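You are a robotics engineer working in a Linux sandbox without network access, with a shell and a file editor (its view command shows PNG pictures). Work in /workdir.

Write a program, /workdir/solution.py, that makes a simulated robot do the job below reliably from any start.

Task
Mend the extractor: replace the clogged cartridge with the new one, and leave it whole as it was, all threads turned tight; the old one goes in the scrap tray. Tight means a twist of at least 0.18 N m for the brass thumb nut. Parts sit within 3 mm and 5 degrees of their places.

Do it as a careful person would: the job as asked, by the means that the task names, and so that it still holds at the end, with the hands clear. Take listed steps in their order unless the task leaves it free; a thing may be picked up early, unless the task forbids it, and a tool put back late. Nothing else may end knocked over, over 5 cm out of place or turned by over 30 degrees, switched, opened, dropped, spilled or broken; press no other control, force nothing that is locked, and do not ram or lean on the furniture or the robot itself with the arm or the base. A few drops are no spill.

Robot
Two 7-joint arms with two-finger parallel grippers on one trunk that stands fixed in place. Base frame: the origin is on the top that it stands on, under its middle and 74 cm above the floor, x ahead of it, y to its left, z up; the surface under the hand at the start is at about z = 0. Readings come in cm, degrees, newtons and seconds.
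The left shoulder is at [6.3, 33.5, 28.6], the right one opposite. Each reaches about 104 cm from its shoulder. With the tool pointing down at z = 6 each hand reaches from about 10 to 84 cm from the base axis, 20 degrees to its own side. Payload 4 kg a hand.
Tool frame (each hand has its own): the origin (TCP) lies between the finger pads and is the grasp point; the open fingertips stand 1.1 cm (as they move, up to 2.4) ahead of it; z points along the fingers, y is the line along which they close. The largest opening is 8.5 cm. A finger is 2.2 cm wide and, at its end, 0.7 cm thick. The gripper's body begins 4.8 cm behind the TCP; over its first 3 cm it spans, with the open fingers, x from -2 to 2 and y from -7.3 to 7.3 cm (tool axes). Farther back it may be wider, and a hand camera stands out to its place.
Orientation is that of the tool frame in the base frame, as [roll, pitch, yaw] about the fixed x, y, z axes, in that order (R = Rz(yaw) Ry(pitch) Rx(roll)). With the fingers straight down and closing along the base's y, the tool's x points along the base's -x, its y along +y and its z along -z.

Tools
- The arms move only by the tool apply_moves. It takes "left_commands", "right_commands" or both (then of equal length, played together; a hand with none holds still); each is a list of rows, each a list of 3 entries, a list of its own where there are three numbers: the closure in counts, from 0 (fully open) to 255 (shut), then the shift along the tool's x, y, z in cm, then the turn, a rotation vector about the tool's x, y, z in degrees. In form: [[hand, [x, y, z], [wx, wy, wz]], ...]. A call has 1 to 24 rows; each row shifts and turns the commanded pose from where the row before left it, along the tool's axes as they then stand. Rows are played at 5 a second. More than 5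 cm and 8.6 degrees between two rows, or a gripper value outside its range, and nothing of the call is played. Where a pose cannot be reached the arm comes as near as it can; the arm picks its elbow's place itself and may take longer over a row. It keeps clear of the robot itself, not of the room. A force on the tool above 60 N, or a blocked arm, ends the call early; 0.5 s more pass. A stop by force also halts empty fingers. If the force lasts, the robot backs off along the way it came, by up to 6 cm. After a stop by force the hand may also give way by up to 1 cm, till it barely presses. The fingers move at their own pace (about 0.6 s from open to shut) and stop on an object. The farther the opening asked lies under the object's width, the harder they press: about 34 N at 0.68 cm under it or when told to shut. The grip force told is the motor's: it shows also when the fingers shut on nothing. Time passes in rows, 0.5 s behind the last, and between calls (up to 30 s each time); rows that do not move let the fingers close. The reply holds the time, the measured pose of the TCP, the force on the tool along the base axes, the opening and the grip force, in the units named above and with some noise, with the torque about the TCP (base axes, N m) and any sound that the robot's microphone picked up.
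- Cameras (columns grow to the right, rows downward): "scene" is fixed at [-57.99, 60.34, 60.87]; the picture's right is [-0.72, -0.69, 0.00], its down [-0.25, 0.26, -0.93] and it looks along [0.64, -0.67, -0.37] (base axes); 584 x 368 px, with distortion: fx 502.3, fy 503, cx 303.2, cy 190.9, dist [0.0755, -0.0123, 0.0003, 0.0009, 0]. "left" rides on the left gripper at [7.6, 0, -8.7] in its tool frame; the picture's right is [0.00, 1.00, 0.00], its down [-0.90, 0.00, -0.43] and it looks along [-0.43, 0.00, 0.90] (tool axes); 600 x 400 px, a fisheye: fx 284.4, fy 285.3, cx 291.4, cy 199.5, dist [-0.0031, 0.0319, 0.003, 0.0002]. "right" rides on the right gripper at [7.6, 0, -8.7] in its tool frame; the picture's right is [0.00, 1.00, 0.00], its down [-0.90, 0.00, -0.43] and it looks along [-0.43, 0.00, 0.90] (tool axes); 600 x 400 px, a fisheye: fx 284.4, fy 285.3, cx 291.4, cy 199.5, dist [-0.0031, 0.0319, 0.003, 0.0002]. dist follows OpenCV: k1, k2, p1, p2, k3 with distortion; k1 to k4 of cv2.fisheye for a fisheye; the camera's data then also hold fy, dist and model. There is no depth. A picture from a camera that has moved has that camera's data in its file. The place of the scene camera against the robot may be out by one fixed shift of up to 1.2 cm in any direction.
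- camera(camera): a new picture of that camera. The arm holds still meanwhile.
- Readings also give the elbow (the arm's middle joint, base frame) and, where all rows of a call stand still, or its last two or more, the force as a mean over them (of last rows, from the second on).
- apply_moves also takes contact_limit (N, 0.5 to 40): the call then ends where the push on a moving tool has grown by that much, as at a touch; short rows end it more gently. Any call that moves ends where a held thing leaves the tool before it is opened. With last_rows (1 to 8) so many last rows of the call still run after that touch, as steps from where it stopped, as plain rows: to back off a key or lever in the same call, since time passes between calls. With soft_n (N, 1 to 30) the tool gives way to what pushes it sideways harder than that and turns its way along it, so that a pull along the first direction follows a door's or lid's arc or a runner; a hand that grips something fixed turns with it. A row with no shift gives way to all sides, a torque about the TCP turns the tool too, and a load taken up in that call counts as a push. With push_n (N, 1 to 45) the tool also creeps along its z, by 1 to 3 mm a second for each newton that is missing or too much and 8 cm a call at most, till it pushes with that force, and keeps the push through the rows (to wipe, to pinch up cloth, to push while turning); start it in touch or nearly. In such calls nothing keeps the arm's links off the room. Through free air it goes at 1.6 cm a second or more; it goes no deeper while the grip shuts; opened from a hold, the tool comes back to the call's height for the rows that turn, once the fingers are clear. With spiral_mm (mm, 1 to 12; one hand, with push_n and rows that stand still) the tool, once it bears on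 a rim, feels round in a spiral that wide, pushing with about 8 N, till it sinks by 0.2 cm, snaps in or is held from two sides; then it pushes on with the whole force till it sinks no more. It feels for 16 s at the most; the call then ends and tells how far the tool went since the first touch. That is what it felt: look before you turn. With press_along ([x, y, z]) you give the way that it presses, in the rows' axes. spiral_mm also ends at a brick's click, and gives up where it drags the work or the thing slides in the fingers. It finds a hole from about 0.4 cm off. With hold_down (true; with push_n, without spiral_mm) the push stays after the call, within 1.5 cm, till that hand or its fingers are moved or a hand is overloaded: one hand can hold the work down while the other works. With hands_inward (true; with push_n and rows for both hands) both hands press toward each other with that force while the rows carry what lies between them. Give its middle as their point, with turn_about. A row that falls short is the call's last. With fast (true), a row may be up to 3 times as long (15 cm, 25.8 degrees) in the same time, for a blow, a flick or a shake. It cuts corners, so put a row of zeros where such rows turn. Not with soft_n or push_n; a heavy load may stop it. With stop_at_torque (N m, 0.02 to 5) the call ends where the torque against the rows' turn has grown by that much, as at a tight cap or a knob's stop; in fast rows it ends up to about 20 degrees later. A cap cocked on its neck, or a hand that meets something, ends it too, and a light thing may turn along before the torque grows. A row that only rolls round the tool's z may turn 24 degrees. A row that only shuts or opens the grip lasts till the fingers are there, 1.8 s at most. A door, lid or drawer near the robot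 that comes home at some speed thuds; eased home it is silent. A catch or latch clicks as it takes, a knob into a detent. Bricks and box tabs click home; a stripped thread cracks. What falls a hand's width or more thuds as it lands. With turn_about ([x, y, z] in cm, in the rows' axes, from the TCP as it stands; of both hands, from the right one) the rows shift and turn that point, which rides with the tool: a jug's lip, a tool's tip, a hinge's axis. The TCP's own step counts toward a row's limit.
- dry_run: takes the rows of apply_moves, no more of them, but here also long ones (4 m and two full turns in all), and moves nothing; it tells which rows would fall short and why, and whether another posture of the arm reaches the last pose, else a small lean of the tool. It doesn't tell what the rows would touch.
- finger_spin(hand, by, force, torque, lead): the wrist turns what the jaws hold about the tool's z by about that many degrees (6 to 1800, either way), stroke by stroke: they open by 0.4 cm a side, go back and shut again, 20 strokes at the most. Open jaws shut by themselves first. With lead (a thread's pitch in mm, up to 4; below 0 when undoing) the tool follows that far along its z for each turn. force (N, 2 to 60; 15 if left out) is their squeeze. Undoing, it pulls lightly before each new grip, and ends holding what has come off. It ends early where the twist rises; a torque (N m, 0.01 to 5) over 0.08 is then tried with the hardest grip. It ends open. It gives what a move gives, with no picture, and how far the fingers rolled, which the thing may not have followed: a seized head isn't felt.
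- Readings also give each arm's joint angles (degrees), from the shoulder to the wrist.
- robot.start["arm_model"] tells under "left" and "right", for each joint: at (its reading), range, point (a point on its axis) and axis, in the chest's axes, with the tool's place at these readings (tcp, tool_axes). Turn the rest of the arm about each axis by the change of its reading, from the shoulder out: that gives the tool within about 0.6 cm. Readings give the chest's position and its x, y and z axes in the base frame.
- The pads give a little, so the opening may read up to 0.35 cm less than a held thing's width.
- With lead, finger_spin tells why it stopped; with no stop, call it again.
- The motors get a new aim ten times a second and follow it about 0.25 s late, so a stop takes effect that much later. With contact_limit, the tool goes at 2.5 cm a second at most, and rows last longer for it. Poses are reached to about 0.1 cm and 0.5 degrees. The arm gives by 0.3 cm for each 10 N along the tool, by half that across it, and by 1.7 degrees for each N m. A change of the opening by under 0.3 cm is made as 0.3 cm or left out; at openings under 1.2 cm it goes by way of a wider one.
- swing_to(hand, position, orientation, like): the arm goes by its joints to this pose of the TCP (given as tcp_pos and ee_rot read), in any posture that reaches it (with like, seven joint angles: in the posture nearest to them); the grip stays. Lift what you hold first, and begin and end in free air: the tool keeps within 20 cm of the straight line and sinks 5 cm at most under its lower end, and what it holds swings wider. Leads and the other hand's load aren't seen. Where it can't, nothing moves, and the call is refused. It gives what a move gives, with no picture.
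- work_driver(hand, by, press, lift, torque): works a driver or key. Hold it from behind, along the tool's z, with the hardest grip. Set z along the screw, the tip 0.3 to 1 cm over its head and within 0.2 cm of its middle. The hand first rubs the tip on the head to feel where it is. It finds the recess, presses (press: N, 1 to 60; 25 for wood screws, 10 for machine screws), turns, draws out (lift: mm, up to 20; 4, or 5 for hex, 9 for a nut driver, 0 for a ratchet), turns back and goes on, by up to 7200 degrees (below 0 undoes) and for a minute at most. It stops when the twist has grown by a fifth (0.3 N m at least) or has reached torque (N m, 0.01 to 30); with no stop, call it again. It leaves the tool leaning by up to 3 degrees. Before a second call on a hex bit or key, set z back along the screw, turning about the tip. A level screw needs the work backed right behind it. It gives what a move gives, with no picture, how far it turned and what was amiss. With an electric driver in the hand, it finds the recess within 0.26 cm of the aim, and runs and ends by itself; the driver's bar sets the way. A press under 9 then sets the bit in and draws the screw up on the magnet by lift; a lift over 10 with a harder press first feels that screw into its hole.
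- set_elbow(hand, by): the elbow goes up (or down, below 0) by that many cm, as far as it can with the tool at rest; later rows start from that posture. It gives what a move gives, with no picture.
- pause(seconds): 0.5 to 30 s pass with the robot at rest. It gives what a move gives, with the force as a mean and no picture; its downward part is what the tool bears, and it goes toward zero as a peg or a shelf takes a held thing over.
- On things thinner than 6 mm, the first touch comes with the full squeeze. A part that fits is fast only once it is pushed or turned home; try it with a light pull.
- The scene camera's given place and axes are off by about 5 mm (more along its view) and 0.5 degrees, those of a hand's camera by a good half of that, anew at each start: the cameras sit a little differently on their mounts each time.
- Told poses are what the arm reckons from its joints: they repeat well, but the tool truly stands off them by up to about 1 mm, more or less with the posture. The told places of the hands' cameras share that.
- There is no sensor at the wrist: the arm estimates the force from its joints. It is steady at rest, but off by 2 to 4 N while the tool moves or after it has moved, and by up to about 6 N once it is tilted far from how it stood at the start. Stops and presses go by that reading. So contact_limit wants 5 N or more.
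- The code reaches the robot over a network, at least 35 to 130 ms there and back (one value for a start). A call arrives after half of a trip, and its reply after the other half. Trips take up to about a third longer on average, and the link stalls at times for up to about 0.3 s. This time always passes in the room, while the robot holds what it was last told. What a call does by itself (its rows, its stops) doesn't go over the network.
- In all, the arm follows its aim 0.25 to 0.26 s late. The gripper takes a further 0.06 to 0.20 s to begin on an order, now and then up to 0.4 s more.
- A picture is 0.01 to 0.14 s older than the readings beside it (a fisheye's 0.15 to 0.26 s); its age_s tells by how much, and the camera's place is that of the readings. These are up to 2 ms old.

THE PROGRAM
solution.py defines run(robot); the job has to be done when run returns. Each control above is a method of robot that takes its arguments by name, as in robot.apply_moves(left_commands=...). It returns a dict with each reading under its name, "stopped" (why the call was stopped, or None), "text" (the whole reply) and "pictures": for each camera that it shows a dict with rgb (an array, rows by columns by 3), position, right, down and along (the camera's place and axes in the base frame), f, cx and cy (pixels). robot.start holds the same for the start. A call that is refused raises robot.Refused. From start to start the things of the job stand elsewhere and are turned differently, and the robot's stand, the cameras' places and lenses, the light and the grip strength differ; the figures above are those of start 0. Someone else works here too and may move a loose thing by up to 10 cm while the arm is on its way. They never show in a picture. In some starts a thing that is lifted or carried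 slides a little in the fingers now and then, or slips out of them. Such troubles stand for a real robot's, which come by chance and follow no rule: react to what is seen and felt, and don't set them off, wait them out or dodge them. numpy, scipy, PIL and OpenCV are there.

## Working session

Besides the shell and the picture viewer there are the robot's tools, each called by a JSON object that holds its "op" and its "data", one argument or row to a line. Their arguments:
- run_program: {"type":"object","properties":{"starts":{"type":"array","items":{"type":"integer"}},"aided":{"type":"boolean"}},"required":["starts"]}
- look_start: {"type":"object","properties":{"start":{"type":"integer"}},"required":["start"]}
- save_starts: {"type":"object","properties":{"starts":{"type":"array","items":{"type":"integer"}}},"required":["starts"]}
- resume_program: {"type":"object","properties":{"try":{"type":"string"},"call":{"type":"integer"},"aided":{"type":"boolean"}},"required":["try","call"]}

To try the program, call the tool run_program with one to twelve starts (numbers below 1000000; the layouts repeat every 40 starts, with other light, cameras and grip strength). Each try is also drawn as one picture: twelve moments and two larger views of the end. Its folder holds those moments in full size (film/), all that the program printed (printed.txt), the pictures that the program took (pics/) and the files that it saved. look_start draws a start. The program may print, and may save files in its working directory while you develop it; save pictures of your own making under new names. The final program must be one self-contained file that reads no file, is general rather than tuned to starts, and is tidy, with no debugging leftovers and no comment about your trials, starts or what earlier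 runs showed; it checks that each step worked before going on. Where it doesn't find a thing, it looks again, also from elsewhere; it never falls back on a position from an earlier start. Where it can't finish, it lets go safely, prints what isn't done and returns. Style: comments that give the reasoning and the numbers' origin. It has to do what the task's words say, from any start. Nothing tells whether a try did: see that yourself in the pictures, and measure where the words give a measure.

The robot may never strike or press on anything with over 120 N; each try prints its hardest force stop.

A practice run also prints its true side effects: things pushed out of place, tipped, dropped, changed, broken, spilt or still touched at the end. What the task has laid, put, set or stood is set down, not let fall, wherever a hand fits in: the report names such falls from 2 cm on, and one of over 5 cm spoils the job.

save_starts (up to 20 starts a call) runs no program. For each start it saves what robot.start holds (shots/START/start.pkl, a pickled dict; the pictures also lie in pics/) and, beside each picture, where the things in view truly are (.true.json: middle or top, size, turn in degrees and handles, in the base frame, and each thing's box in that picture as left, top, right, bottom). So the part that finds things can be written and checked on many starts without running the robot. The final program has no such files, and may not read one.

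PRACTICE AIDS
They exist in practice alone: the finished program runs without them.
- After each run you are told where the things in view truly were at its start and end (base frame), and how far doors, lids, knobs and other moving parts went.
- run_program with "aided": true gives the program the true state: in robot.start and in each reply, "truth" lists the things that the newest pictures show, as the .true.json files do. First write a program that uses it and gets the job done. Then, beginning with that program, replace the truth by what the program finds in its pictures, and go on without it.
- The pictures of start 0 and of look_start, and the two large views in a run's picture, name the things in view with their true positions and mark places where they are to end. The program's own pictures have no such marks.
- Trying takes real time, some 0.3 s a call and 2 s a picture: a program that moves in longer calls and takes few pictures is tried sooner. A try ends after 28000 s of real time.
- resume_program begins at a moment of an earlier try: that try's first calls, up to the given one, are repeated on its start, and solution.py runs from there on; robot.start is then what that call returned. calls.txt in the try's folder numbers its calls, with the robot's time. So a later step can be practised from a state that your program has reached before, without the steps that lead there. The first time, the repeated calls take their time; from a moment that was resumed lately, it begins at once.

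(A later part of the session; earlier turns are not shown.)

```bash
    def is_held_fast(self):
        """Pull lightly, with the 10 N that bend the arm by 0.35, and see if the hand rises."""
        before = self.frame
        up = np.r_[before[2, :3] * 0.35, 0, 0, 0]
        self.play([up, np.zeros(6)])
        fast = self.frame[2, 3] - before[2, 3] < 0.18
        if fast:
            self.play([-up])
        return fast

    def feel_for_hole(self):
        """Spiral under a light push until the held part drops in."""
        self.play(np.zeros((5, 6)), push_n=8, spiral_mm=4,
                  press_along=(self.frame[2, :3] * (-1, 1, 1)).tolist())


EOF
cat > dev/src/e_table.py <<'EOF'
# ------------------------------------------------------------------------------- table

class Thing:
    """Something that the job is about, where it was last seen."""

    def __init__(self, name, shape, seat=None):
        self.name, self.shape = name, shape
        self.seat = seat        # its place in the extractor's frame, for a part
        self.pose = None
        self.sure = True        # False once it has fallen, until it is seen again


class Table:
    """A map of the table: where it is bare, and how high the things on it are."""

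    CELL = 0.5
    LOW, HIGH = np.array([-20.0, -100.0]), np.array([90.0, 100.0])

    def __init__(self, views, things, hands):
        self.cells = np.moveaxis(np.mgrid[self.LOW[0]:self.HIGH[0]:self.CELL,
                                          self.LOW[1]:self.HIGH[1]:self.CELL], 0, 2)
        points = np.dstack([self.cells, np.zeros(self.cells.shape[:2])])
        bare = np.zeros(self.cells.shape[:2], bool)
        for view in views:
            pixels = view.lookup(points)
            seen = view.votes[COLOURS.index('table')][pixels] > 0
            # Brown streaks in pictures and paintings are narrower than 3.5.
            bare |= ndimage.binary_opening(ndimage.median_filter(seen, 3), np.ones((7, 7)))
        # The job's own things are low and are entered where they stand at the time.
        for shape, where in things:
            bare |= self.distance_to(where[:2, 3]) < shape.radius + 2.5
        # Specks of paint and shadows leave holes far smaller than anything that stands there.
        bare = ~ndimage.binary_opening(~bare, np.ones((5, 5)))
        # The robot's mast and the feet of its arms.
        for place in [(1.0, 0.0)] + [hand.shoulder[:2] for hand in hands]:
            bare &= self.distance_to(place) > 5.5
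        self.bare = bare
        self.clearance = ndimage.distance_transform_edt(bare) * self.CELL
        # All else may be tall. The leaflet rises by 2.75 for each cm from its edge; begun
        # 3 cm early, that slope takes in a paint jar too.
        depth = ndimage.distance_transform_edt(~bare) * self.CELL - self.clearance
        self.tall = np.clip(2.75 * (depth + 3), 0, 28)

    def distance_to(self, place):
        return np.linalg.norm(self.cells - place, axis=2)

    def at(self, layer, points):
        index = ((points[..., :2] - self.LOW) / self.CELL + 0.5).astype(int)
        index = np.clip(index, 0, np.array(layer.shape) - 1)
        return layer[index[..., 0], index[..., 1]]

    def heights(self, things, margin):
        """The heights of the things, given as (shape, pose), widened by the margin."""
        layer = np.zeros(self.bare.shape)
        for shape, where in things:
            for x, y, radius, top in shape.solids:
                foot, head = placed(where, np.array([[x, y, 0], [x, y, top]]))
                height = max(foot[2], head[2]) + radius * np.sin(np.radians(tilt(where)))
                inside = self.distance_to((foot + head)[:2] / 2) < radius + margin
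                layer[inside] = np.maximum(layer[inside], height)
        return layer


EOF
cat > dev/src/f_job.py <<'EOF'
# --------------------------------------------------------------------------------- job

ASIDE, IN_TRAY, IN_PLACE = 'on the table', 'in the scrap tray', 'in its place'
CARRY_HEIGHT = 3.8      # just over the tray and the loose parts, so that a slip is a short fall
LOOK_HEIGHT = 14.0      # from here a dish shows whole above the fingertips
STROKE = 45             # a nut is turned from this far on one side of the bearing to the other
TIGHT = 0.3             # the twist to be measured: the 0.18 asked for and the readings' scatter


def hand_frame(point, yaw, lean, back=HOLD_AHEAD):
    """The hand's pose that aims at a point from `back` away."""
    return pose(point, yaw, lean) @ pose((0, 0, back))


def hold_point(shape, where):
    return placed(where, np.array([[0, 0, shape.hold]]))[0]


class Job:
    def __init__(self, robot):
        self.hands = [Hand(robot, 'left'), Hand(robot, 'right')]
        self.hand = None        # the one at work; the other keeps out of its way
        self.table = None
        self.extractor = Thing('extractor', OPEN_EXTRACTOR)
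        self.tray = Thing('scrap tray', TRAY)
        self.new = Thing('new cartridge', NEW_CARTRIDGE, pose((0, 0, PLATE_TOP)))
        self.old = Thing('old cartridge', OLD_CARTRIDGE, pose((0, 0, PLATE_TOP)))
        self.prefilter = Thing('prefilter', PREFILTER, pose((0, 0, 3.4)))
        self.grille = Thing('grille', GRILLE, pose((0, 0, HOUSING_TOP)))
        self.nuts = [Thing(name, NUT, pose((x, 0, 6.2)))
                     for name, x in (('first nut', STUD_X), ('second nut', -STUD_X))]
        self.loose = [self.tray, self.new, self.old, self.prefilter, self.grille] + self.nuts

    def steps(self):
        """The whole job, as (what is done, how)."""
        def bring(part, goal):
            return f'put the {part.name} {goal}', lambda: self.bring(part, goal)

        return ([('find the things', self.survey)]
                + [bring(part, ASIDE) for part in self.nuts + [self.grille, self.prefilter]]
                + [bring(self.old, IN_TRAY)]
                + [bring(part, IN_PLACE) for part in [self.new, self.prefilter, self.grille] + self.nuts])

    # What stands where

    def seat(self, part):
        return self.extractor.pose @ part.seat

    def things(self, but=None):
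        """(shape, pose) of all that stands on the table."""
        return [(thing.shape, thing.pose) for thing in [self.extractor] + self.loose
                if thing is not but and thing is not self.hand.load]

    def is_mounted(self, part):
        """Whether the part is in the housing or on its stud, if not yet all the way down."""
        seat = self.seat(part)
        return part.sure and apart(part.pose, seat) < 0.5 and -0.4 < part.pose[2, 3] - seat[2, 3] < 1.0

    def goal_pose(self, part, goal):
        return self.seat(part) if goal == IN_PLACE else lifted(self.tray.pose, TRAY_FLOOR)

    def has_arrived(self, part, goal):
        if goal == ASIDE:
            return part.pose[2, 3] < 0.3 and tilt(part.pose) < 4
        offset = np.linalg.inv(self.goal_pose(part, goal)) @ part.pose
        if tilt(offset) > 4 or abs(offset[2, 3]) > 0.3:
            return False
        if goal == IN_TRAY:
            return np.abs(offset[:2, 3]).max() < 2.5    # the room that a dish has in the tray
        turned = part.shape.period and abs(wrap(2 * angles(offset)[0])) / 2
        return np.hypot(*offset[:2, 3]) < 0.3 and turned < 2

    # Getting about

    def survey(self):
        """Look over the table from high up, and from more places while something is missing."""
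        for hand in self.hands:
            hand.shift(max(0, TRANSIT_HEIGHT - 2 - hand.frame[2, 3]))
        # The hand that stands farther in goes to its own side first and so makes room.
        views = []
        for hand in sorted(self.hands, key=lambda hand: hand.outward * hand.frame[1, 3]):
            self.rest(hand)
            views.append(hand.look())
        wanted = {self.extractor: WHOLE_EXTRACTOR, self.new: NEW_CARTRIDGE, self.tray: TRAY}
        for places in ([(28, 10, 0), (46, 14, -20)], [(34, 44, -30), (22, 2, -40)], [(56, 30, 0), (40, 0, 60)]):
            for hand in self.hands:
                for x, y, yaw in places:
                    hand.move(pose((x, y * hand.outward, TRANSIT_HEIGHT), yaw * hand.outward), 4)
                    views.append(hand.look())
                self.rest(hand)
            for thing, shape in wanted.items():
                where, score = sweep(shape, views, (0, -85), (70, 85))[0]
                thing.pose = where if score > 0.5 else None
            missing = [thing.name for thing in wanted if thing.pose is None]
            if not missing:
                break
        else:
            raise GiveUp('not found: ' + ', '.join(missing))
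        for part in [self.old, self.prefilter, self.grille] + self.nuts:
            part.pose = self.seat(part)
        self.table = Table(views, [(thing.shape, thing.pose) for thing in wanted], self.hands)

    def rest(self, hand, swing=0):
        """Take a hand up and to its own side, `swing` degrees out from straight ahead."""
        path = hand.course(lifted(hand.frame, max(0, TRANSIT_HEIGHT - 2 - hand.frame[2, 3])), np.inf)
        hand.follow(np.array([hand.within_reach(point) for point in path]), 4)
        ahead = hand_frame(hand.shoulder * (1, 1, 0), swing * hand.outward, 0, TRANSIT_HEIGHT)
        hand.follow(hand.course(ahead @ pose((30, 0, 0)), 4), 4.5)
        hand.raise_elbow()

    def make_room(self, place):
        """Have the idle arm rest where the working one can come to this place."""
        idle = next(hand for hand in self.hands if hand is not self.hand)
        way = place[:2] - idle.shoulder[:2]

        def room(tip):
            return np.linalg.norm(way - np.clip(way @ tip / (tip @ tip), 0, 1) * tip)

        # Two hands with their cameras need 24 between them, if the shoulder leaves as much.
        needed = min(24, np.linalg.norm(way) - 2)
        if idle.frame[2, 3] > TRANSIT_HEIGHT - 1 and room(idle.frame[:2, 3] - idle.shoulder[:2]) > needed:
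            return
        # Beyond the table's edge there may be a wall.
        edge = (self.table.cells[self.table.bare][:, 1] * idle.outward).max() + 3
        swings = [swing for swing in range(0, 91, 15)
                  if not swing or abs(idle.shoulder[1]) + 30 * np.sin(np.radians(swing)) < edge]
        roomy = [swing for swing in swings if room(30 * pose(yaw=swing * idle.outward)[:2, 0]) > needed]
        self.rest(idle, (roomy or swings[-1:])[0])

    def travel(self, target):
        """Take the working hand and its load to the target, low but clear of all things."""
        hand = self.hand
        self.make_room(target[:3, 3])
        ground = np.maximum(self.table.heights(self.things(), 1.5), self.table.tall)
        hull, step = HAND_HULL, 3.5
        if hand.load:
            hull, step = np.vstack([hull, placed(hand.grasp, hand.load.shape.hull)]), 1.8
        ground = np.maximum(ground + 0.9, CARRY_HEIGHT)
        routes = []
        for bulge in (0, 5, -5, 10, -10, 16, -16):
            path = np.array([hand.within_reach(point) for point in hand.course(target, step * 0.8, bulge)])
            points = np.array([placed(pose(point[:3] * (1, 1, 0), *point[3:]), hull) for point in path])
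            needed = (self.table.at(ground, points) - points[..., 2]).max(1)
            needed = ndimage.maximum_filter1d(needed, 3)
            needed[[0, -1]] = np.maximum(needed[[0, -1]], path[[0, -1], 2])
            # Climb before an obstacle and sink after it, by at most 1 in 1.
            along = np.r_[0, np.cumsum(np.linalg.norm(np.diff(path[:, :2], axis=0), axis=1))]
            heights = (needed - abs(along - along[:, None])).max(1)
            cruise = heights if hand.load else np.maximum(heights, path[:, 2])
            cramped = np.maximum(12 - self.table.at(self.table.clearance, path), 0)
            routes.append((along[-1] + 3 * heights.max() + 3 * cramped.max(), len(routes),
                           np.c_[path[:, :2], cruise, path[:, 3:]]))
        path = np.array([hand.within_reach(point) for point in min(routes)[2]])
        hand.shift(max(0, path[0, 2] - hand.frame[2, 3]), step) if path[0, 2] > hand.frame[2, 3] + 0.3 else None
        path[0] = hand.course(target, np.inf)[0]
        hand.follow(path, step * 1.3)
        hand.raise_elbow()
        hand.move(target, 1.5)

    def vantage(self, hand, point, twist=0, height=LOOK_HEIGHT):
        """The easiest pose from which the hand looks at a point, as (strain, pose)."""
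        frames = [hand_frame(point, hand.bearing(point) + twist, lean, height) for lean in range(-30, 31, 3)]
        frames = [lifted(frame, max(0, (self.table.at(self.table.tall, points) + 1 - points[:, 2]).max()))
                  for frame, points in zip(frames, placed(np.array(frames), HAND_HULL))]
        return min(((hand.strain(frame), frame) for frame in frames), key=lambda option: option[0])

    def look_at(self, point, twist=0, height=LOOK_HEIGHT):
        strain, frame = self.vantage(self.hand, point, twist, height)
        if np.isinf(strain):
            raise Mishap(f'the {self.hand.name} hand finds no place to look from')
        self.travel(frame)
        return self.hand.look()

    def work_with(self, hand):
        """Make this the working hand. The first time, it learns how its camera really sits,
        from the extractor's outlines seen from several sides and heights."""
        self.hand = hand
        if hand.closure != READY:
            hand.grip(READY)
        middle = self.extractor.pose[:3, 3] + (0, 0, HOUSING_TOP)
        if hand.calibrated or self.vantage(hand, middle)[0] > 15:
            return
        toward = pose(yaw=hand.bearing(middle))[:3, :3]
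        stations = [(middle + toward @ offset, twist, height) for offset, twist, height in (
            ((0, 0, 0), 0, 20), ((0, 3, 0), 55, 12), ((-3, 0, 0), 0, 10), ((0, -3, 0), -55, 12))]
        views = [self.look_at(*station) for station in stations if self.vantage(hand, *station)[0] < 20]
        shape = WHOLE_EXTRACTOR if self.is_mounted(self.grille) else OPEN_EXTRACTOR
        where, share = fit(shape, views, self.extractor.pose, (1, 1, 0, 0, 0, 3),
                           things=self.hiding(), calibrate=True)
        if share < 0.5:
            raise Mishap("the extractor's outlines don't fit the pictures")
        hand.calibrated = True
        self.move_extractor(where)

    # Seeing

    def hiding(self, but=None):
        """(shape, pose) of all that can stand in the way of a view."""
        things = [(HOUSING, self.extractor.pose)] + self.things(but)[1:]
        hand = self.hand
        return things + ([(hand.load.shape, hand.frame @ hand.grasp)] if hand.load not in (None, but) else [])

    def move_extractor(self, where):
        change = where @ np.linalg.inv(self.extractor.pose)
        for part in self.loose[1:]:
            if self.is_mounted(part):
                part.pose = change @ part.pose
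        self.extractor.pose = where

    def sight_extractor(self, view):
        """The arm's reckoning is off by up to 0.1, differently in each posture, so take
        the extractor's place afresh from the posture in which it is to be worked on."""
        shape = WHOLE_EXTRACTOR if self.is_mounted(self.grille) else OPEN_EXTRACTOR
        where, share = fit(shape, [view], self.extractor.pose, (0.2, 0.2, 0, 0, 0, 0.4), things=self.hiding())
        if share > 0.5:
            self.move_extractor(where)

    def confirm(self, part, view):
        """If the part still lies as it was believed to, take its exact pose from the view."""
        turn = 4 if part.shape.period else 0
        where, score = climb(part.shape, [view], part.pose, (0.6, 0.6, 0, 0, 0, turn))
        where, share = fit(part.shape, [view], where, (0.5, 0.5, 0, 0, 0, turn), things=self.hiding(part))
        if score < 0.3 or share < 0.55 or apart(where, part.pose) > 1.5:
            return False
        part.pose = where
        return True

    def search(self, part, views, radius):
        """Find the part near its last place, at any height and tilt; returns (pose, match)."""
        middle = part.pose[:2, 3]
        lying = [NUT, NUT_ON_RIM] if part.shape is NUT else [part.shape]
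        rivals = [nut.pose for nut in self.nuts if part.shape is NUT and nut is not part]
        starts = [(shape, where, score) for shape in lying for z in (0, 1.5, 3, 4.5, 6, 7.4)
                  for where, score in sweep(shape, views, middle - radius, middle + radius, z, 2)
                  if self.table.at(self.table.clearance, where[:3, 3]) > 0
                  and all(apart(where, rival) > 1.8 for rival in rivals)]
        finds = [(part.pose, -1)]
        for shape, where, _ in sorted(starts, key=lambda start: -start[2])[:6]:
            size, slant = (0.3, 5) if part.shape is NUT else (1.0, 15)
            spread = np.array([size, size, size, slant, slant, 8 if shape.period else 0])
            where, _ = climb(shape, views, where, spread)
            where, score = climb(shape, views, where, spread / 3)
            if shape is NUT_ON_RIM:
                where = where @ pose((-0.75, 0, 1.35), lean=90)
            finds.append((where, score))
        return max(finds, key=lambda find: find[1])

    def locate(self, part):
        """Look at the part. If it isn't where it was, look from two sides and ever more widely."""
        point = part.pose[:3, 3] + (0, 0, 2)
        view = self.look_at(point)
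        if apart(part.pose, self.extractor.pose) < 12:
            self.sight_extractor(view)
        if part.sure and self.confirm(part, view):
            return
        print(f'searching for the {part.name}')
        for height, radius in ((LOOK_HEIGHT, 14), (26, 28), (LOOK_HEIGHT, 14), (30, 45), (LOOK_HEIGHT, 14)):
            point = part.pose[:3, 3] * (1, 1, 0) + (0, 0, 3)
            views = [self.look_at(point, twist, height) for twist in (-45, 45)]
            where, score = self.search(part, views, radius)
            if score < 0.4:
                continue
            moved = apart(where, part.pose)
            part.pose = where
            if height == LOOK_HEIGHT and moved < 8:
                self.refine(part, views)
                part.sure = True
                return
        raise GiveUp(f'the {part.name} is not to be found')

    def refine(self, part, views):
        """Fit a part that may lie any way; one that lies level on the table is put exactly so."""
        turn = 4 if part.shape.period else 0
        things = self.hiding(part)
        if tilt(part.pose) < 60:
            slant = 2 if part.shape is NUT else 8
            part.pose, _ = fit(part.shape, views, part.pose, (0.6, 0.6, 0.6, slant, slant, turn), things=things)
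        if tilt(part.pose) < (10 if part.shape is NUT else 2) and part.pose[2, 3] < 0.2:
            level = pose(part.pose[:3, 3] * (1, 1, 0), angles(part.pose)[0])
            part.pose, _ = fit(part.shape, views, level, (0.5, 0.5, 0, 0, 0, turn), things=things)

    def inspect_load(self):
        """See how the part sits in the fingers, for it may have slid; returns the view.
        The pads leave it free to shift between them and to swivel about their axis."""
        hand, part = self.hand, self.hand.load
        view = hand.look()
        if tilt(hand.grasp) > 60:
            return view
        pivot = hand.frame @ pose((0, 0, -HOLD_AHEAD))
        turn = 3 if part.shape.period else 0
        spread = (0.25, 0.03, 0.15, 0, 4, 0) if part.shape is NUT else (0.4, 0.05, 0.4, 0.5, 6, turn)
        where = hand.frame @ hand.grasp
        found, share = fit(part.shape, [view], where, spread, pivot)
        if share < 0.8:
            where, _ = climb(part.shape, [view], where, np.multiply(spread, 1.5), pivot)
            found, share = max((found, share), fit(part.shape, [view], where, spread, pivot), key=lambda f: f[1])
        if share < 0.4:
            raise Mishap(f'the {part.name} sits askew in the fingers')
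        hand.grasp = np.linalg.inv(hand.frame) @ found
        return view

    # Choosing hands and poses

    def delivery(self, hand, shape, grasp, target):
        """The easiest pose of the hand that has its load at the target, as (strain, pose)."""
        plain = target @ np.linalg.inv(grasp)
        facing = hand.bearing(target[:3, 3]) - angles(plain)[0]
        turns = np.arange(0, 360, shape.period) if shape.period else [facing]
        frames = [target @ pose(yaw=turn) @ np.linalg.inv(grasp) for turn in turns]
        return min(((max(hand.strain(frame), hand.strain(lifted(frame, 5))) if tilt(frame) < 20 else np.inf, frame)
                    for frame in frames), key=lambda option: option[0])

    def grasp_frame(self, part, turn, lean):
        """The hand's pose on the part; `turn` is its yaw against the part's own direction."""
        axis = part.pose[:3, 2]
        if tilt(part.pose) > 6:     # the pads must stand parallel to its axis
            yaw = np.degrees(np.arctan2(axis[1], axis[0]))
        else:
            yaw = angles(part.pose)[0] + 90 if part.shape.period else 0
        return hand_frame(hold_point(part.shape, part.pose), yaw + turn, lean)

    def choose_grasp(self, part, goal):
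        """The best (hand, turn, lean). Leaning the hand about the line of its pads brings
        the wrist into reach and keeps the grip square; it has to suit both ends of the way."""
        inside = part.shape is not NUT and apart(part.pose, self.extractor.pose) < 3
        others = [] if inside or self.is_mounted(part) else self.things(but=part)
        ground = np.maximum(self.table.heights(others, 0), self.table.tall - 4)
        free_yaw = tilt(part.pose) <= 6 and not part.shape.period
        slant = tilt(part.pose) if tilt(part.pose) < 60 else 0
        options = []
        for hand in self.hands:
            bearing = hand.bearing(part.pose[:3, 3])
            for turn in bearing + np.arange(-90, 91, 30) if free_yaw else (0, 180):
                for lean in range(-36, 37, 2) if slant > 6 else range(-18, 19, 2):
                    frame = self.grasp_frame(part, turn, lean)
                    grasp = np.linalg.inv(frame) @ part.pose
                    cost = max(hand.strain(frame), hand.strain(lifted(frame, 5)))
                    if np.isinf(cost):
                        continue
                    if part.shape is NUT and self.is_mounted(part):
                        cost = max(cost, *(hand.strain(self.grasp_frame(part, turn + end, lean))
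                                           for end in (-STROKE, STROKE)))
                    elif slant > 6:     # a slanting part is best taken along its own axis
                        cost += tilt(grasp)
                    points = placed(frame, HAND_HULL)
                    cost += 30 * max(0, (self.table.at(ground, points) - points[:, 2]).max())
                    if goal != ASIDE:   # where the goal is out of reach, it is set down on the way
                        cost += min(self.delivery(hand, part.shape, grasp, self.goal_pose(part, goal))[0], 25)
                    options.append((cost + 1.5 * (hand is not self.hand), len(options), hand, turn, lean))
        if not options or np.isinf(min(options)[0]):
            raise GiveUp(f'the {part.name} is out of reach')
        return min(options)[2:]

    def free_spot(self, part, goal):
        """A bare place close by, with room for the hand, from which the part can go on to its goal."""
        hand, table = self.hand, self.table
        room = ndimage.distance_transform_edt(table.heights(self.things(), 0) == 0) * table.CELL
        size = max(part.shape.radius, 4)
        onward = self.goal_pose(part, IN_TRAY if goal == IN_TRAY else IN_PLACE)[:3, 3]

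        def awkward(hand):      # an upright hand works and looks best 30 to 62 from its shoulder
            return np.maximum(abs(table.distance_to(hand.shoulder[:2]) - 46) - 16, 0)

        cost = (table.distance_to(hand.frame[:2, 3]) + 5 * awkward(hand)
                + 3 * np.maximum(max(14, size + 6) - table.clearance, 0) + 4 * np.maximum(size + 3.5 - room, 0)
                + 5 * np.min([awkward(other) for other in self.hands
                              if other is hand and goal == ASIDE or self.vantage(other, onward, 0, 4)[0] < 9]
                             or [awkward(hand)], axis=0))
        cost[(room < size + 1) | (table.clearance < size + 2)] = np.inf
        return [table.cells[::4, ::4].reshape(-1, 2)[k] for k in np.argsort(cost[::4, ::4], axis=None)[:200]
                if np.isfinite(cost[::4, ::4].flat[k])]

    # Handling

    def bring(self, part, goal):
        """Look, pick up, put down, and look again, until the part is seen to be at its goal."""
        for _ in range(12):
            try:
                self.work_with(self.choose_grasp(part, goal)[0])
                self.locate(part)
                if self.has_arrived(part, goal):
                    return
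                hand, turn, lean = self.choose_grasp(part, goal)
                self.work_with(hand)
                self.pick_up(part, turn, lean)
                self.put_down(part, goal)
                self.locate(part)
                if self.has_arrived(part, goal):
                    return
            except Mishap as mishap:
                print(mishap)
                self.let_go()
        raise GiveUp(f"the {part.name} can't be put {goal}")

    def let_go(self):
        """Set down whatever the working hand holds, open it and draw it back."""
        hand = self.hand
        try:
            if hand.load:
                hand.shift(3, 0.5, contact_limit=10)
                self.put_aside(hand.load, ASIDE)
        except Mishap as mishap:
            print(mishap)
        try:
            if hand.load:
                hand.load.pose, hand.load.sure = hand.frame @ hand.grasp, False
                hand.lower(hand.load.pose[2, 3] + 0.5, 0.3)
            hand.release()
            hand.shift(max(0, 14 - hand.frame[2, 3]), 1)
            hand.raise_elbow()
        except Mishap as mishap:
            print(mishap)

    def pick_up(self, part, turn, lean):
        hand = self.hand
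        # Look once more from just above: somebody may have moved it meanwhile.
        self.travel(lifted(self.grasp_frame(part, turn, lean), 5))
        view = hand.look()
        if self.is_mounted(part):
            self.sight_extractor(view)
        if part.shape is NUT and self.is_mounted(part):
            part.pose = pose(np.r_[self.seat(part)[:2, 3], part.pose[2, 3]])
        elif tilt(part.pose) < 60 and not self.confirm(part, view):
            raise Mishap(f'the {part.name} is no longer where it was')
        frame = self.grasp_frame(part, turn, lean)
        hand.settle(lifted(frame, 2), 0.06)
        if hand.lower(2, 0.3) > 0.4:
            part.sure = False
            raise Mishap(f'the fingers met something above the {part.name}')
        hand.settle(frame, 0.06)
        if part.shape is NUT and self.is_mounted(part):
            self.unscrew(part, lean)
        else:
            hand.grip(SHUT)
        if abs(hand.opening - part.shape.width) > 0.35:
            part.sure = False
            raise Mishap(f'the fingers missed the {part.name}')
        # Closing has brought it midway between the pads.
        hand.load, hand.grasp = part, np.linalg.inv(hand.frame) @ part.pose
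        hand.grasp[1, 3] -= hold_point(part.shape, hand.grasp)[1]
        # Straight up, out of the housing or off the studs.
        clear = (HOUSING_TOP if part.shape.width < 2.3 else STUD_TOP) + 0.9 if self.is_mounted(part) else 0
        if hand.shift(max(clear - part.pose[2, 3], 1.5), 0.4, contact_limit=12):
            hand.release()
            part.sure = False
            raise Mishap(f'the {part.name} is stuck')
        self.inspect_load()

    def put_down(self, part, goal):
        hand = self.hand
        if goal == ASIDE or np.isinf(self.delivery(hand, part.shape, hand.grasp, self.goal_pose(part, goal))[0]):
            self.put_aside(part, goal)
        elif goal == IN_TRAY:
            self.put_in_tray(part)
        else:
            self.insert(part)

    def set_down(self):
        """Lower the load until it rests on what is under it, and leave it there."""
        hand, part = self.hand, self.hand.load
        lowest = placed(hand.frame @ hand.grasp, part.shape.hull)[:, 2].min()
        if lowest > 1.2:
            lowest = 1.2 + hand.lower(lowest - 1.2, 0.4)
        hand.lower(lowest + 0.15)
        where = hand.frame @ hand.grasp
        part.sure = tilt(where) < 10 and where[2, 3] < 0.8
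        floor = TRAY_FLOOR if apart(where, self.tray.pose) < 4 else 0
        part.pose = pose(np.r_[where[:2, 3], floor], angles(where)[0]) if part.sure else where
        hand.release()
        hand.shift(3, 1)

    def put_aside(self, part, goal):
        """Lay the load on a bare spot, as level as the hand can. A nut that was found on its
        rim is tipped by 45 degrees: from 29 on, it falls over onto its face."""
        hand = self.hand
        axis = hand.grasp[:3, 2] * (np.sign(hand.grasp[0, 2]) if tilt(hand.grasp) > 60 else 1)
        lean = np.clip(-np.degrees(np.arctan2(axis[0], axis[2])), -45, 30)
        for spot in self.free_spot(part, goal):
            frame = pose(np.r_[spot, 0], hand.bearing(spot), lean)
            frame[2, 3] = CARRY_HEIGHT - placed(frame @ hand.grasp, part.shape.hull)[:, 2].min()
            if np.isfinite(hand.strain(frame) + hand.strain(lifted(frame, -CARRY_HEIGHT))):
                self.travel(frame)
                self.inspect_load()
                self.set_down()
                return
        raise Mishap(f'there is no room to lay the {part.name} down')

    def put_in_tray(self, part):
        hand = self.hand
        for _ in range(4):
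            strain, frame = self.delivery(hand, part.shape, hand.grasp, self.goal_pose(part, IN_TRAY))
            if np.isinf(strain):
                break
            self.travel(lifted(frame, CARRY_HEIGHT))
            view = self.inspect_load()
            view.cover(part.shape, hand.frame @ hand.grasp)
            middle = self.tray.pose[:2, 3]
            where, score = sweep(TRAY, [view], middle - 12, middle + 12, count=2)[0]
            if score < 0.15:
                break
            self.tray.pose, _ = fit(TRAY, [view], where, (1, 1, 0, 0, 0, 5))
            if apart(self.tray.pose, hand.frame @ hand.grasp) < 0.8 and tilt(hand.frame @ hand.grasp) < 4:
                self.set_down()
                return
        self.put_aside(part, IN_TRAY)

    def insert(self, part):
        """Put the load into the housing or onto the studs, which leave it about 0.1 of play."""
        hand = self.hand
        entry = HOUSING_TOP if part.shape.width < 2.3 else STUD_TOP
        bottom = THREAD_TOP if part.shape is NUT else part.seat[2, 3]

        def aim(foot):
            strain, frame = self.delivery(hand, part.shape, hand.grasp, self.seat(part))
            if np.isinf(strain):
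                raise Mishap(f'the {part.name} has slid too far in the fingers')
            return lifted(frame, foot - part.seat[2, 3])

        def foot():
            return (hand.frame @ hand.grasp)[2, 3]

        self.travel(aim(entry + 1.0))
        for attempt in range(4):
            # The part and the extractor show in the same picture, so most errors cancel.
            for _ in range(3):
                before = aim(entry + 0.5)
                self.sight_extractor(self.inspect_load())
                hand.settle(aim(entry + 0.5))
                if np.abs(placed(before, HAND_HULL) - placed(aim(entry + 0.5), HAND_HULL)).max() < 0.4:
                    break
            hand.lower(foot() - entry + 0.7, 0.1)
            if foot() > entry - 0.3 and (attempt or part.shape is NUT):
                hand.feel_for_hole()
            if foot() < entry - 0.3:
                hand.lower(max(foot() - bottom, 0) + 0.3, 0.2)
                if hand.is_held_fast() if part.shape is NUT else foot() < bottom + 0.25:
                    part.pose = lifted(self.seat(part), bottom - part.seat[2, 3])
                    hand.load = None
                    if part.shape is NUT:
                        self.screw_on(part)
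                    hand.release()
                    hand.shift(entry + 5 - hand.frame[2, 3], 1)
                    return
            hand.shift(entry + 1.0 - foot(), 0.4)
        raise Mishap(f"the {part.name} won't go into its place")

    # Turning the nuts. The hand turns about the stud itself, so it may lean meanwhile.

    def stroke(self, nut, closure, twist, lean):
        """Set the fingers, then turn round the stud to `twist` from the bearing."""
        hand = self.hand
        hand.grip(closure)
        point = hold_point(NUT, nut.pose)
        path = hand.course(hand_frame(point, hand.bearing(point) + twist, lean), np.inf)
        path = np.linspace(path[0], path[1], 2 + int(abs(path[1, 3] - path[0, 3]) / 7.9))
        path[1:, :3] = [hand_frame(point, yaw, lean)[:3, 3] for yaw in path[1:, 3]]
        hand.follow(path, 2)

    def unscrew(self, nut, lean):
        """Turn the nut until a light pull lifts it; it stays in the fingers."""
        hand = self.hand
        for _ in range(10 * 180 // STROKE):     # the thread has a good 6 turns
            self.stroke(nut, OFF_NUT, -STROKE, lean)
            nut.pose[2, 3] = min(nut.pose[2, 3] + PITCH * STROKE / 180, THREAD_TOP)
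            self.stroke(nut, SHUT, STROKE, lean)
            if abs(hand.opening - NUT.width) > 0.35:
                return
            if nut.pose[2, 3] > THREAD_TOP - 1.5 * PITCH and not hand.is_held_fast():
                nut.pose[2, 3] += 0.35
                return
            hand.raise_elbow()
        raise GiveUp(f"the {nut.name} doesn't come off")

    def screw_on(self, nut):
        """Run the nut down with a light grip, which slips once it seats, then tighten it."""
        hand = self.hand
        point = hold_point(NUT, nut.pose)
        lean = min(range(-18, 19, 2), key=lambda lean: max(
            hand.strain(hand_frame(point, hand.bearing(point) + twist, lean)) for twist in (-STROKE, 0, STROKE)))
        seated = nut.seat[2, 3]
        for _ in range(10 * 180 // STROKE):
            self.stroke(nut, OFF_NUT, STROKE, lean)
            nut.pose[2, 3] = max(nut.pose[2, 3] - PITCH * STROKE / 180, seated)
            self.stroke(nut, LIGHTLY, -STROKE, lean)
            hand.raise_elbow()
            if nut.pose[2, 3] < seated + 0.1 * PITCH:
                twist = self.tighten(nut, lean)
                if twist > TIGHT:
                    print(f'the {nut.name} is tight: {twist:.2f} N m')
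                    return
        nut.sure = False
        raise Mishap(f"the {nut.name} doesn't tighten")

    def tighten(self, nut, lean):
        """Turn on by small steps with the full grip; returns the greatest twist felt.

        The torque reading has an offset that depends on the way the joints last turned,
        so it is compared with the open hand's, both before and after turning the same way.
        """
        hand = self.hand
        self.stroke(nut, OFF_NUT, 15, lean)
        self.stroke(nut, OFF_NUT, 8, lean)
        before = hand.torque()
        hand.grip(SHUT)
        axis = hand.frame[2, :3]
        swing = np.cross(axis, (0, 0, HOLD_AHEAD))
        greatest = -np.inf
        for _ in range(8):
            hand.play([-2 * np.r_[np.radians(swing), axis]])
            greatest = max(greatest, hand.torque())
            if greatest - before > TIGHT + 0.1:
                break
        hand.grip(OFF_NUT)
        return greatest - max(before, hand.torque())


def run(robot):
    job = Job(robot)
    steps = job.steps()
    try:
        while steps:
            steps[0][1]()
            print('done:', steps.pop(0)[0])
    except (GiveUp, Mishap) as trouble:
        print(f'Stopped: {trouble}. Not done: ' + '; '.join(name for name, _ in steps))
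        if job.hand:
            job.let_go()
    if job.hand:
        try:
            job.rest(job.hand)
        except Mishap as mishap:
            print(mishap)
EOF
cat > dev/hooks.py <<'EOF'


# ---- dev hooks
import pickle, time as _time, sys as _sys, traceback as _tb, builtins as _b
np.set_printoptions(suppress=True,precision=2,linewidth=220)
_LOG=open('log.txt','w'); _S={'n':0,'truth':[],'views':[],'job':None,'t':0}
def log(*a): _b.print(*a,file=_LOG,flush=True)
def print(*a):
    log('>>>',*a)
    if not str(a[0]).startswith('done'): _b.print('[%d]'%_S['n'],str(a[0])[:110])
def _sh(T): return np.r_[T[:3,3],angles(T)]
_call=Hand.call
def _c(self,tool,**k):
    _S['n']+=1
    try: return _call(self,tool,**k)
    finally:
        r=self.readings; _S['t']=r['time']; rows=k.get(self.name+'_commands',[])
        ex=[l for l in r['text'].split('\n') if not l.startswith(('left_','right_','chest','time')) and 'joints allow' not in l]
        log('  %d %s %s n%d c%d %s t%.0f'%(_S['n'],self.name[0],tool[:5],len(rows),self.closure,[x for x in k if 'comm' not in x and x not in('hand','seconds')] or '',r['time']),_sh(self.frame),'F',self.reading('ft_force'),'Mz',self.reading('wrist_torque')[2],'w',self.opening,self.reading('grasp_force'),'el%.0f'%self.reading('elbow')[2],'q7 %.0f'%self.reading('joint angles')[6],[e[:150] for e in ex] or '')
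Hand.call=_c
class _Proxy:
    def __init__(s,r): s._r=r
    def __getattr__(s,k): return getattr(s._r,k)
    def camera(s,**k):
        r=s._r.camera(**k); _S['n']+=1; _S['truth']=r.get('truth',[]); _S['pic']=r['pictures'][k['camera']]; return r
_look=Hand.look
def _l(self):
    v=_look(self); v.n=_S['n']; j=_S['job']
    _S['views'].append(dict(n=v.n,hand=self.name,opening=self.opening,frame=self.frame,mount=self.mount.copy(),truth=_S['truth'],load=self.load and self.load.name,grasp=self.grasp.copy(),
        poses={t.name:None if t.pose is None else t.pose.copy() for t in j.loose+[j.extractor]},caller=_sys._getframe(1).f_code.co_name))
    log('  %d LOOK %s'%(v.n,self.name)); return v
Hand.look=_l
def _truth(name,T,shape):
    key={'first nut':'nut','second nut':'nut','old cartridge':'clogged','new cartridge':'new','scrap tray':'tray'}.get(name,name)
    c=[t for t in _S['truth'] if (key in t['name'] or (key=='clogged' and 'old' in t['name'])) and 'centre' in t]
    if not c: return ''
    mid=placed(T,np.array([[0,0,max(s[3] for s in shape.solids)/2]]))[0]
    t=min(c,key=lambda t:np.linalg.norm(t['centre']-mid))
    return 'TRUE %s y%s t%s ERR %s'%(t['centre'],t['yaw'],t['tilt'],mid-t['centre'])
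_names={id(v):k for k,v in list(globals().items()) if isinstance(v,Shape)}
_fit=fit
def fit(shape,views,start,spread,*a,**k):
    T,q=_fit(shape,views,start,spread,*a,**k); log('    fit',_names[id(shape)],_sys._getframe(1).f_code.co_name,_sh(T),'share %.2f'%q,'moved',_sh(T)-_sh(start),('mount %s'%_sh(views[0].hand.mount)) if k.get('calibrate') else ''); return T,q
_climb=climb
def climb(shape,views,start,*a,**k):
    T,q=_climb(shape,views,start,*a,**k); c=_sys._getframe(1).f_code.co_name
    if c!='sweep' or _sys._getframe(2).f_code.co_name in('survey','put_in_tray'): log('    climb',_names[id(shape)],c,_sh(T),'score %.2f'%q)
    return T,q
def _wrap(name):
    f=getattr(Job,name)
    def g(self,*a,**k):
        d=[getattr(x,'name',x) for x in a if not isinstance(x,(np.ndarray,View,list))]
        if name not in('confirm','inspect_load','choose_grasp'): log('#',name,*d)
        r=f(self,*a,**k)
        if name in('locate','confirm'): log('   =',name,a[0].name,_sh(a[0].pose),r,_truth(a[0].name,a[0].pose,a[0].shape))
        if name=='inspect_load': h=self.hand; log('   = load',h.load.name,'G',_sh(h.grasp),'P',_sh(h.frame@h.grasp),_truth(h.load.name,h.frame@h.grasp,h.load.shape))
        if name=='choose_grasp': log('   = grasp',r[0].name,np.round(r[1:],1))
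        if name=='tighten': log('   = twist',r)
        if name=='survey':
            im=np.dstack([self.table.tall*8,self.table.bare*120+np.minimum(self.table.clearance*8,130),np.zeros_like(self.table.tall)]); cv2.imwrite('map.png',im.astype(np.uint8)[::-1,::-1]); pickle.dump(self.table.bare,open('bare.pkl','wb'))
        return r
    setattr(Job,name,g)
for _n in 'survey bring locate confirm inspect_load choose_grasp pick_up put_aside put_in_tray insert unscrew screw_on tighten let_go rest set_down'.split(): _wrap(_n)
_init=Job.__init__
def _i(self,robot): _init(self,robot); _S['job']=self
Job.__init__=_i
_run=run
def run(robot):
    t=_time.process_time()
    try: _run(_Proxy(robot))
    except Exception: log(_tb.format_exc()); _b.print(_tb.format_exc()[-600:])
    finally: pickle.dump(_S['views'],open('views.pkl','wb')); _b.print('cpu %.0f'%(_time.process_time()-t))
EOF
cat > dev/build.sh <<'EOF'
#!/bin/bash
# usage: build.sh [extra hook files]
cd /workdir; cat dev/src/[a-f]_*.py "$@" > solution.py; python3 -m py_compile solution.py && wc -l solution.py
EOF
chmod +x dev/build.sh; dev/build.sh dev/hooks.py
```

```text
1471 solution.py
```

{"op": "run_program", "data": {
  "starts": [17,4],
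  "aided": true
}}

```text
start 17: the program ran to its end; ended at 451 s after 262 calls; force stops 0; side effects: none; picture: runs/015_start17/film.png
truly, at the start (base frame, cm): new cartridge middle [18.0, 0.0, 1.5], turned 26.0 degrees; blue prefilter middle [30.0, -25.0, 4.5], turned -90.0 degrees; black grille middle [30.0, -25.0, 6.9], turned -90.0 degrees; brass thumb nut middle [30.0, -15.8, 7.0], turned -90.0 degrees; brass thumb nut middle [30.0, -34.2, 7.0], turned -90.0 degrees; scrap tray top [21.2, -52.7, 0.4], turned -109.0 degrees; blue paint jar middle [68.0, -56.0, 5.1], turned -106.0 degrees; red paint jar middle [50.0, 11.0, 5.1], turned -74.0 degrees; leaflet middle [61.1, -24.3, 13.3], turned -85.0 degrees; scrap tray middle [21.2, -52.7, 1.5], turned -109.0 degrees; green paint jar middle [38.0, -85.0, 5.1], turned -79.0 degrees; dried pour middle [59.0, -77.0, 0.9], turned -93.0 degrees; orange paint jar middle [68.0, 8.0, 5.1], turned -110.0 degrees
truly, at the end (base frame, cm): new cartridge middle [18.0, 0.0, 1.5], turned 26.0 degrees; blue prefilter middle [30.0, -25.0, 4.5], turned -90.0 degrees; black grille middle [30.0, -25.0, 6.9], turned -90.0 degrees; brass thumb nut middle [30.0, -15.8, 7.0], turned -90.0 degrees; brass thumb nut middle [30.0, -34.2, 7.4], turned 64.0 degrees; scrap tray top [21.2, -52.7, 0.4], turned -109.0 degrees; purple paint jar middle [40.0, 36.0, 5.1], turned -100.0 degrees; blue paint jar middle [24.0, 37.0, 5.1], turned -102.0 degrees; leaflet middle [61.1, -24.3, 13.3], turned -85.0 degrees; red paint jar middle [50.0, 11.0, 5.1], turned -74.0 degrees; scrap tray middle [21.2, -52.7, 1.5], turned -109.0 degrees; dried pour middle [63.0, 30.0, 0.9], turned -95.0 degrees
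[258] Stopped: the first nut doesn't come off. Not done: put the first nut on the table; put the second nut on the t
cpu 6

start 4: the program ran to its end; ended at 680 s after 398 calls; force stops 0; side effects: none; picture: runs/015_start4/film.png
truly, at the start (base frame, cm): new cartridge middle [28.6, 51.6, 1.5], turned -150.0 degrees; blue prefilter middle [30.0, 15.0, 4.5], turned -90.0 degrees; black grille middle [30.0, 15.0, 6.9], turned -90.0 degrees; brass thumb nut middle [30.0, 24.2, 7.0], turned -90.0 degrees; brass thumb nut middle [30.0, 5.8, 7.0], turned -90.0 degrees; scrap tray top [27.0, -20.9, 0.4], turned -100.0 degrees; leaflet middle [52.3, 13.7, 13.3], turned -88.0 degrees; red paint jar middle [50.0, 51.0, 5.1], turned -74.0 degrees; orange paint jar middle [68.0, 48.0, 5.1], turned -110.0 degrees; purple paint jar middle [40.0, 76.0, 5.1], turned -100.0 degrees; blue paint jar middle [68.0, -16.0, 5.1], turned -106.0 degrees; dried pour middle [63.0, 70.0, 0.9], turned -95.0 degrees
truly, at the end (base frame, cm): new cartridge middle [28.6, 51.6, 1.5], turned -150.0 degrees; blue prefilter middle [30.0, 15.0, 4.5], turned -90.0 degrees; black grille middle [30.0, 15.0, 6.9], turned -90.0 degrees; brass thumb nut middle [30.0, 24.2, 7.5], turned -88.0 degrees; brass thumb nut middle [30.2, -4.2, 0.8], turned -124.0 degrees; scrap tray top [27.0, -20.9, 0.4], turned -100.0 degrees; green paint jar middle [38.0, -45.0, 5.1], turned -79.0 degrees; yellow paint jar middle [23.0, -47.0, 5.1], turned -85.0 degrees; leaflet middle [52.3, 13.7, 13.3], turned -88.0 degrees; scrap tray middle [27.0, -20.9, 1.5], turned -100.0 degrees; red paint jar middle [50.0, 51.0, 5.1], turned -74.0 degrees; dried pour middle [59.0, -37.0, 0.9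], turned -93.0 degrees
[394] Stopped: the second nut doesn't come off. Not done: put the second nut on the table; put the grille on the tab
cpu 8
```

```bash
cd /workdir; ls dev dev/src runs | head -100; wc -l dev/src/*.py dev/hooks.py; wc runs/015_start17/log.txt runs/015_start4/log.txt
```

```text
dev:
build.sh
c1.py
c2.py
e1.py
e10.py
e2.py
e3.py
e4.py
e5.py
e6.py
e7.py
e8.py
e9.py
geo.py
hooks.py
kin.py
layouts.py
lib0.py
lib1.py
m1.png
m2.png
mont.py
r1.py
src
t1.py
t2.py
vt.py

dev/src:
a_geometry.py
b_shapes.py
c_vision.py
d_hand.py
e_table.py
f_job.py

runs:
002_start1
004_start0
005_start0
006_start0
007_start0
008_start0
009_start0
010_start0
011_start17
012_start12
012_start25
012_start3
012_start7
013_start12
013_start17
013_start25
013_start26
013_start4
014_start17
014_start25
014_start26
014_start4
015_start17
015_start4
   91 dev/src/a_geometry.py
  144 dev/src/b_shapes.py
  260 dev/src/c_vision.py
  209 dev/src/d_hand.py
   63 dev/src/e_table.py
  632 dev/src/f_job.py
   72 dev/hooks.py
 1471 total
  299  7006 33667 runs/015_start17/log.txt
  463 10654 51641 runs/015_start4/log.txt
  762 17660 85308 total
```

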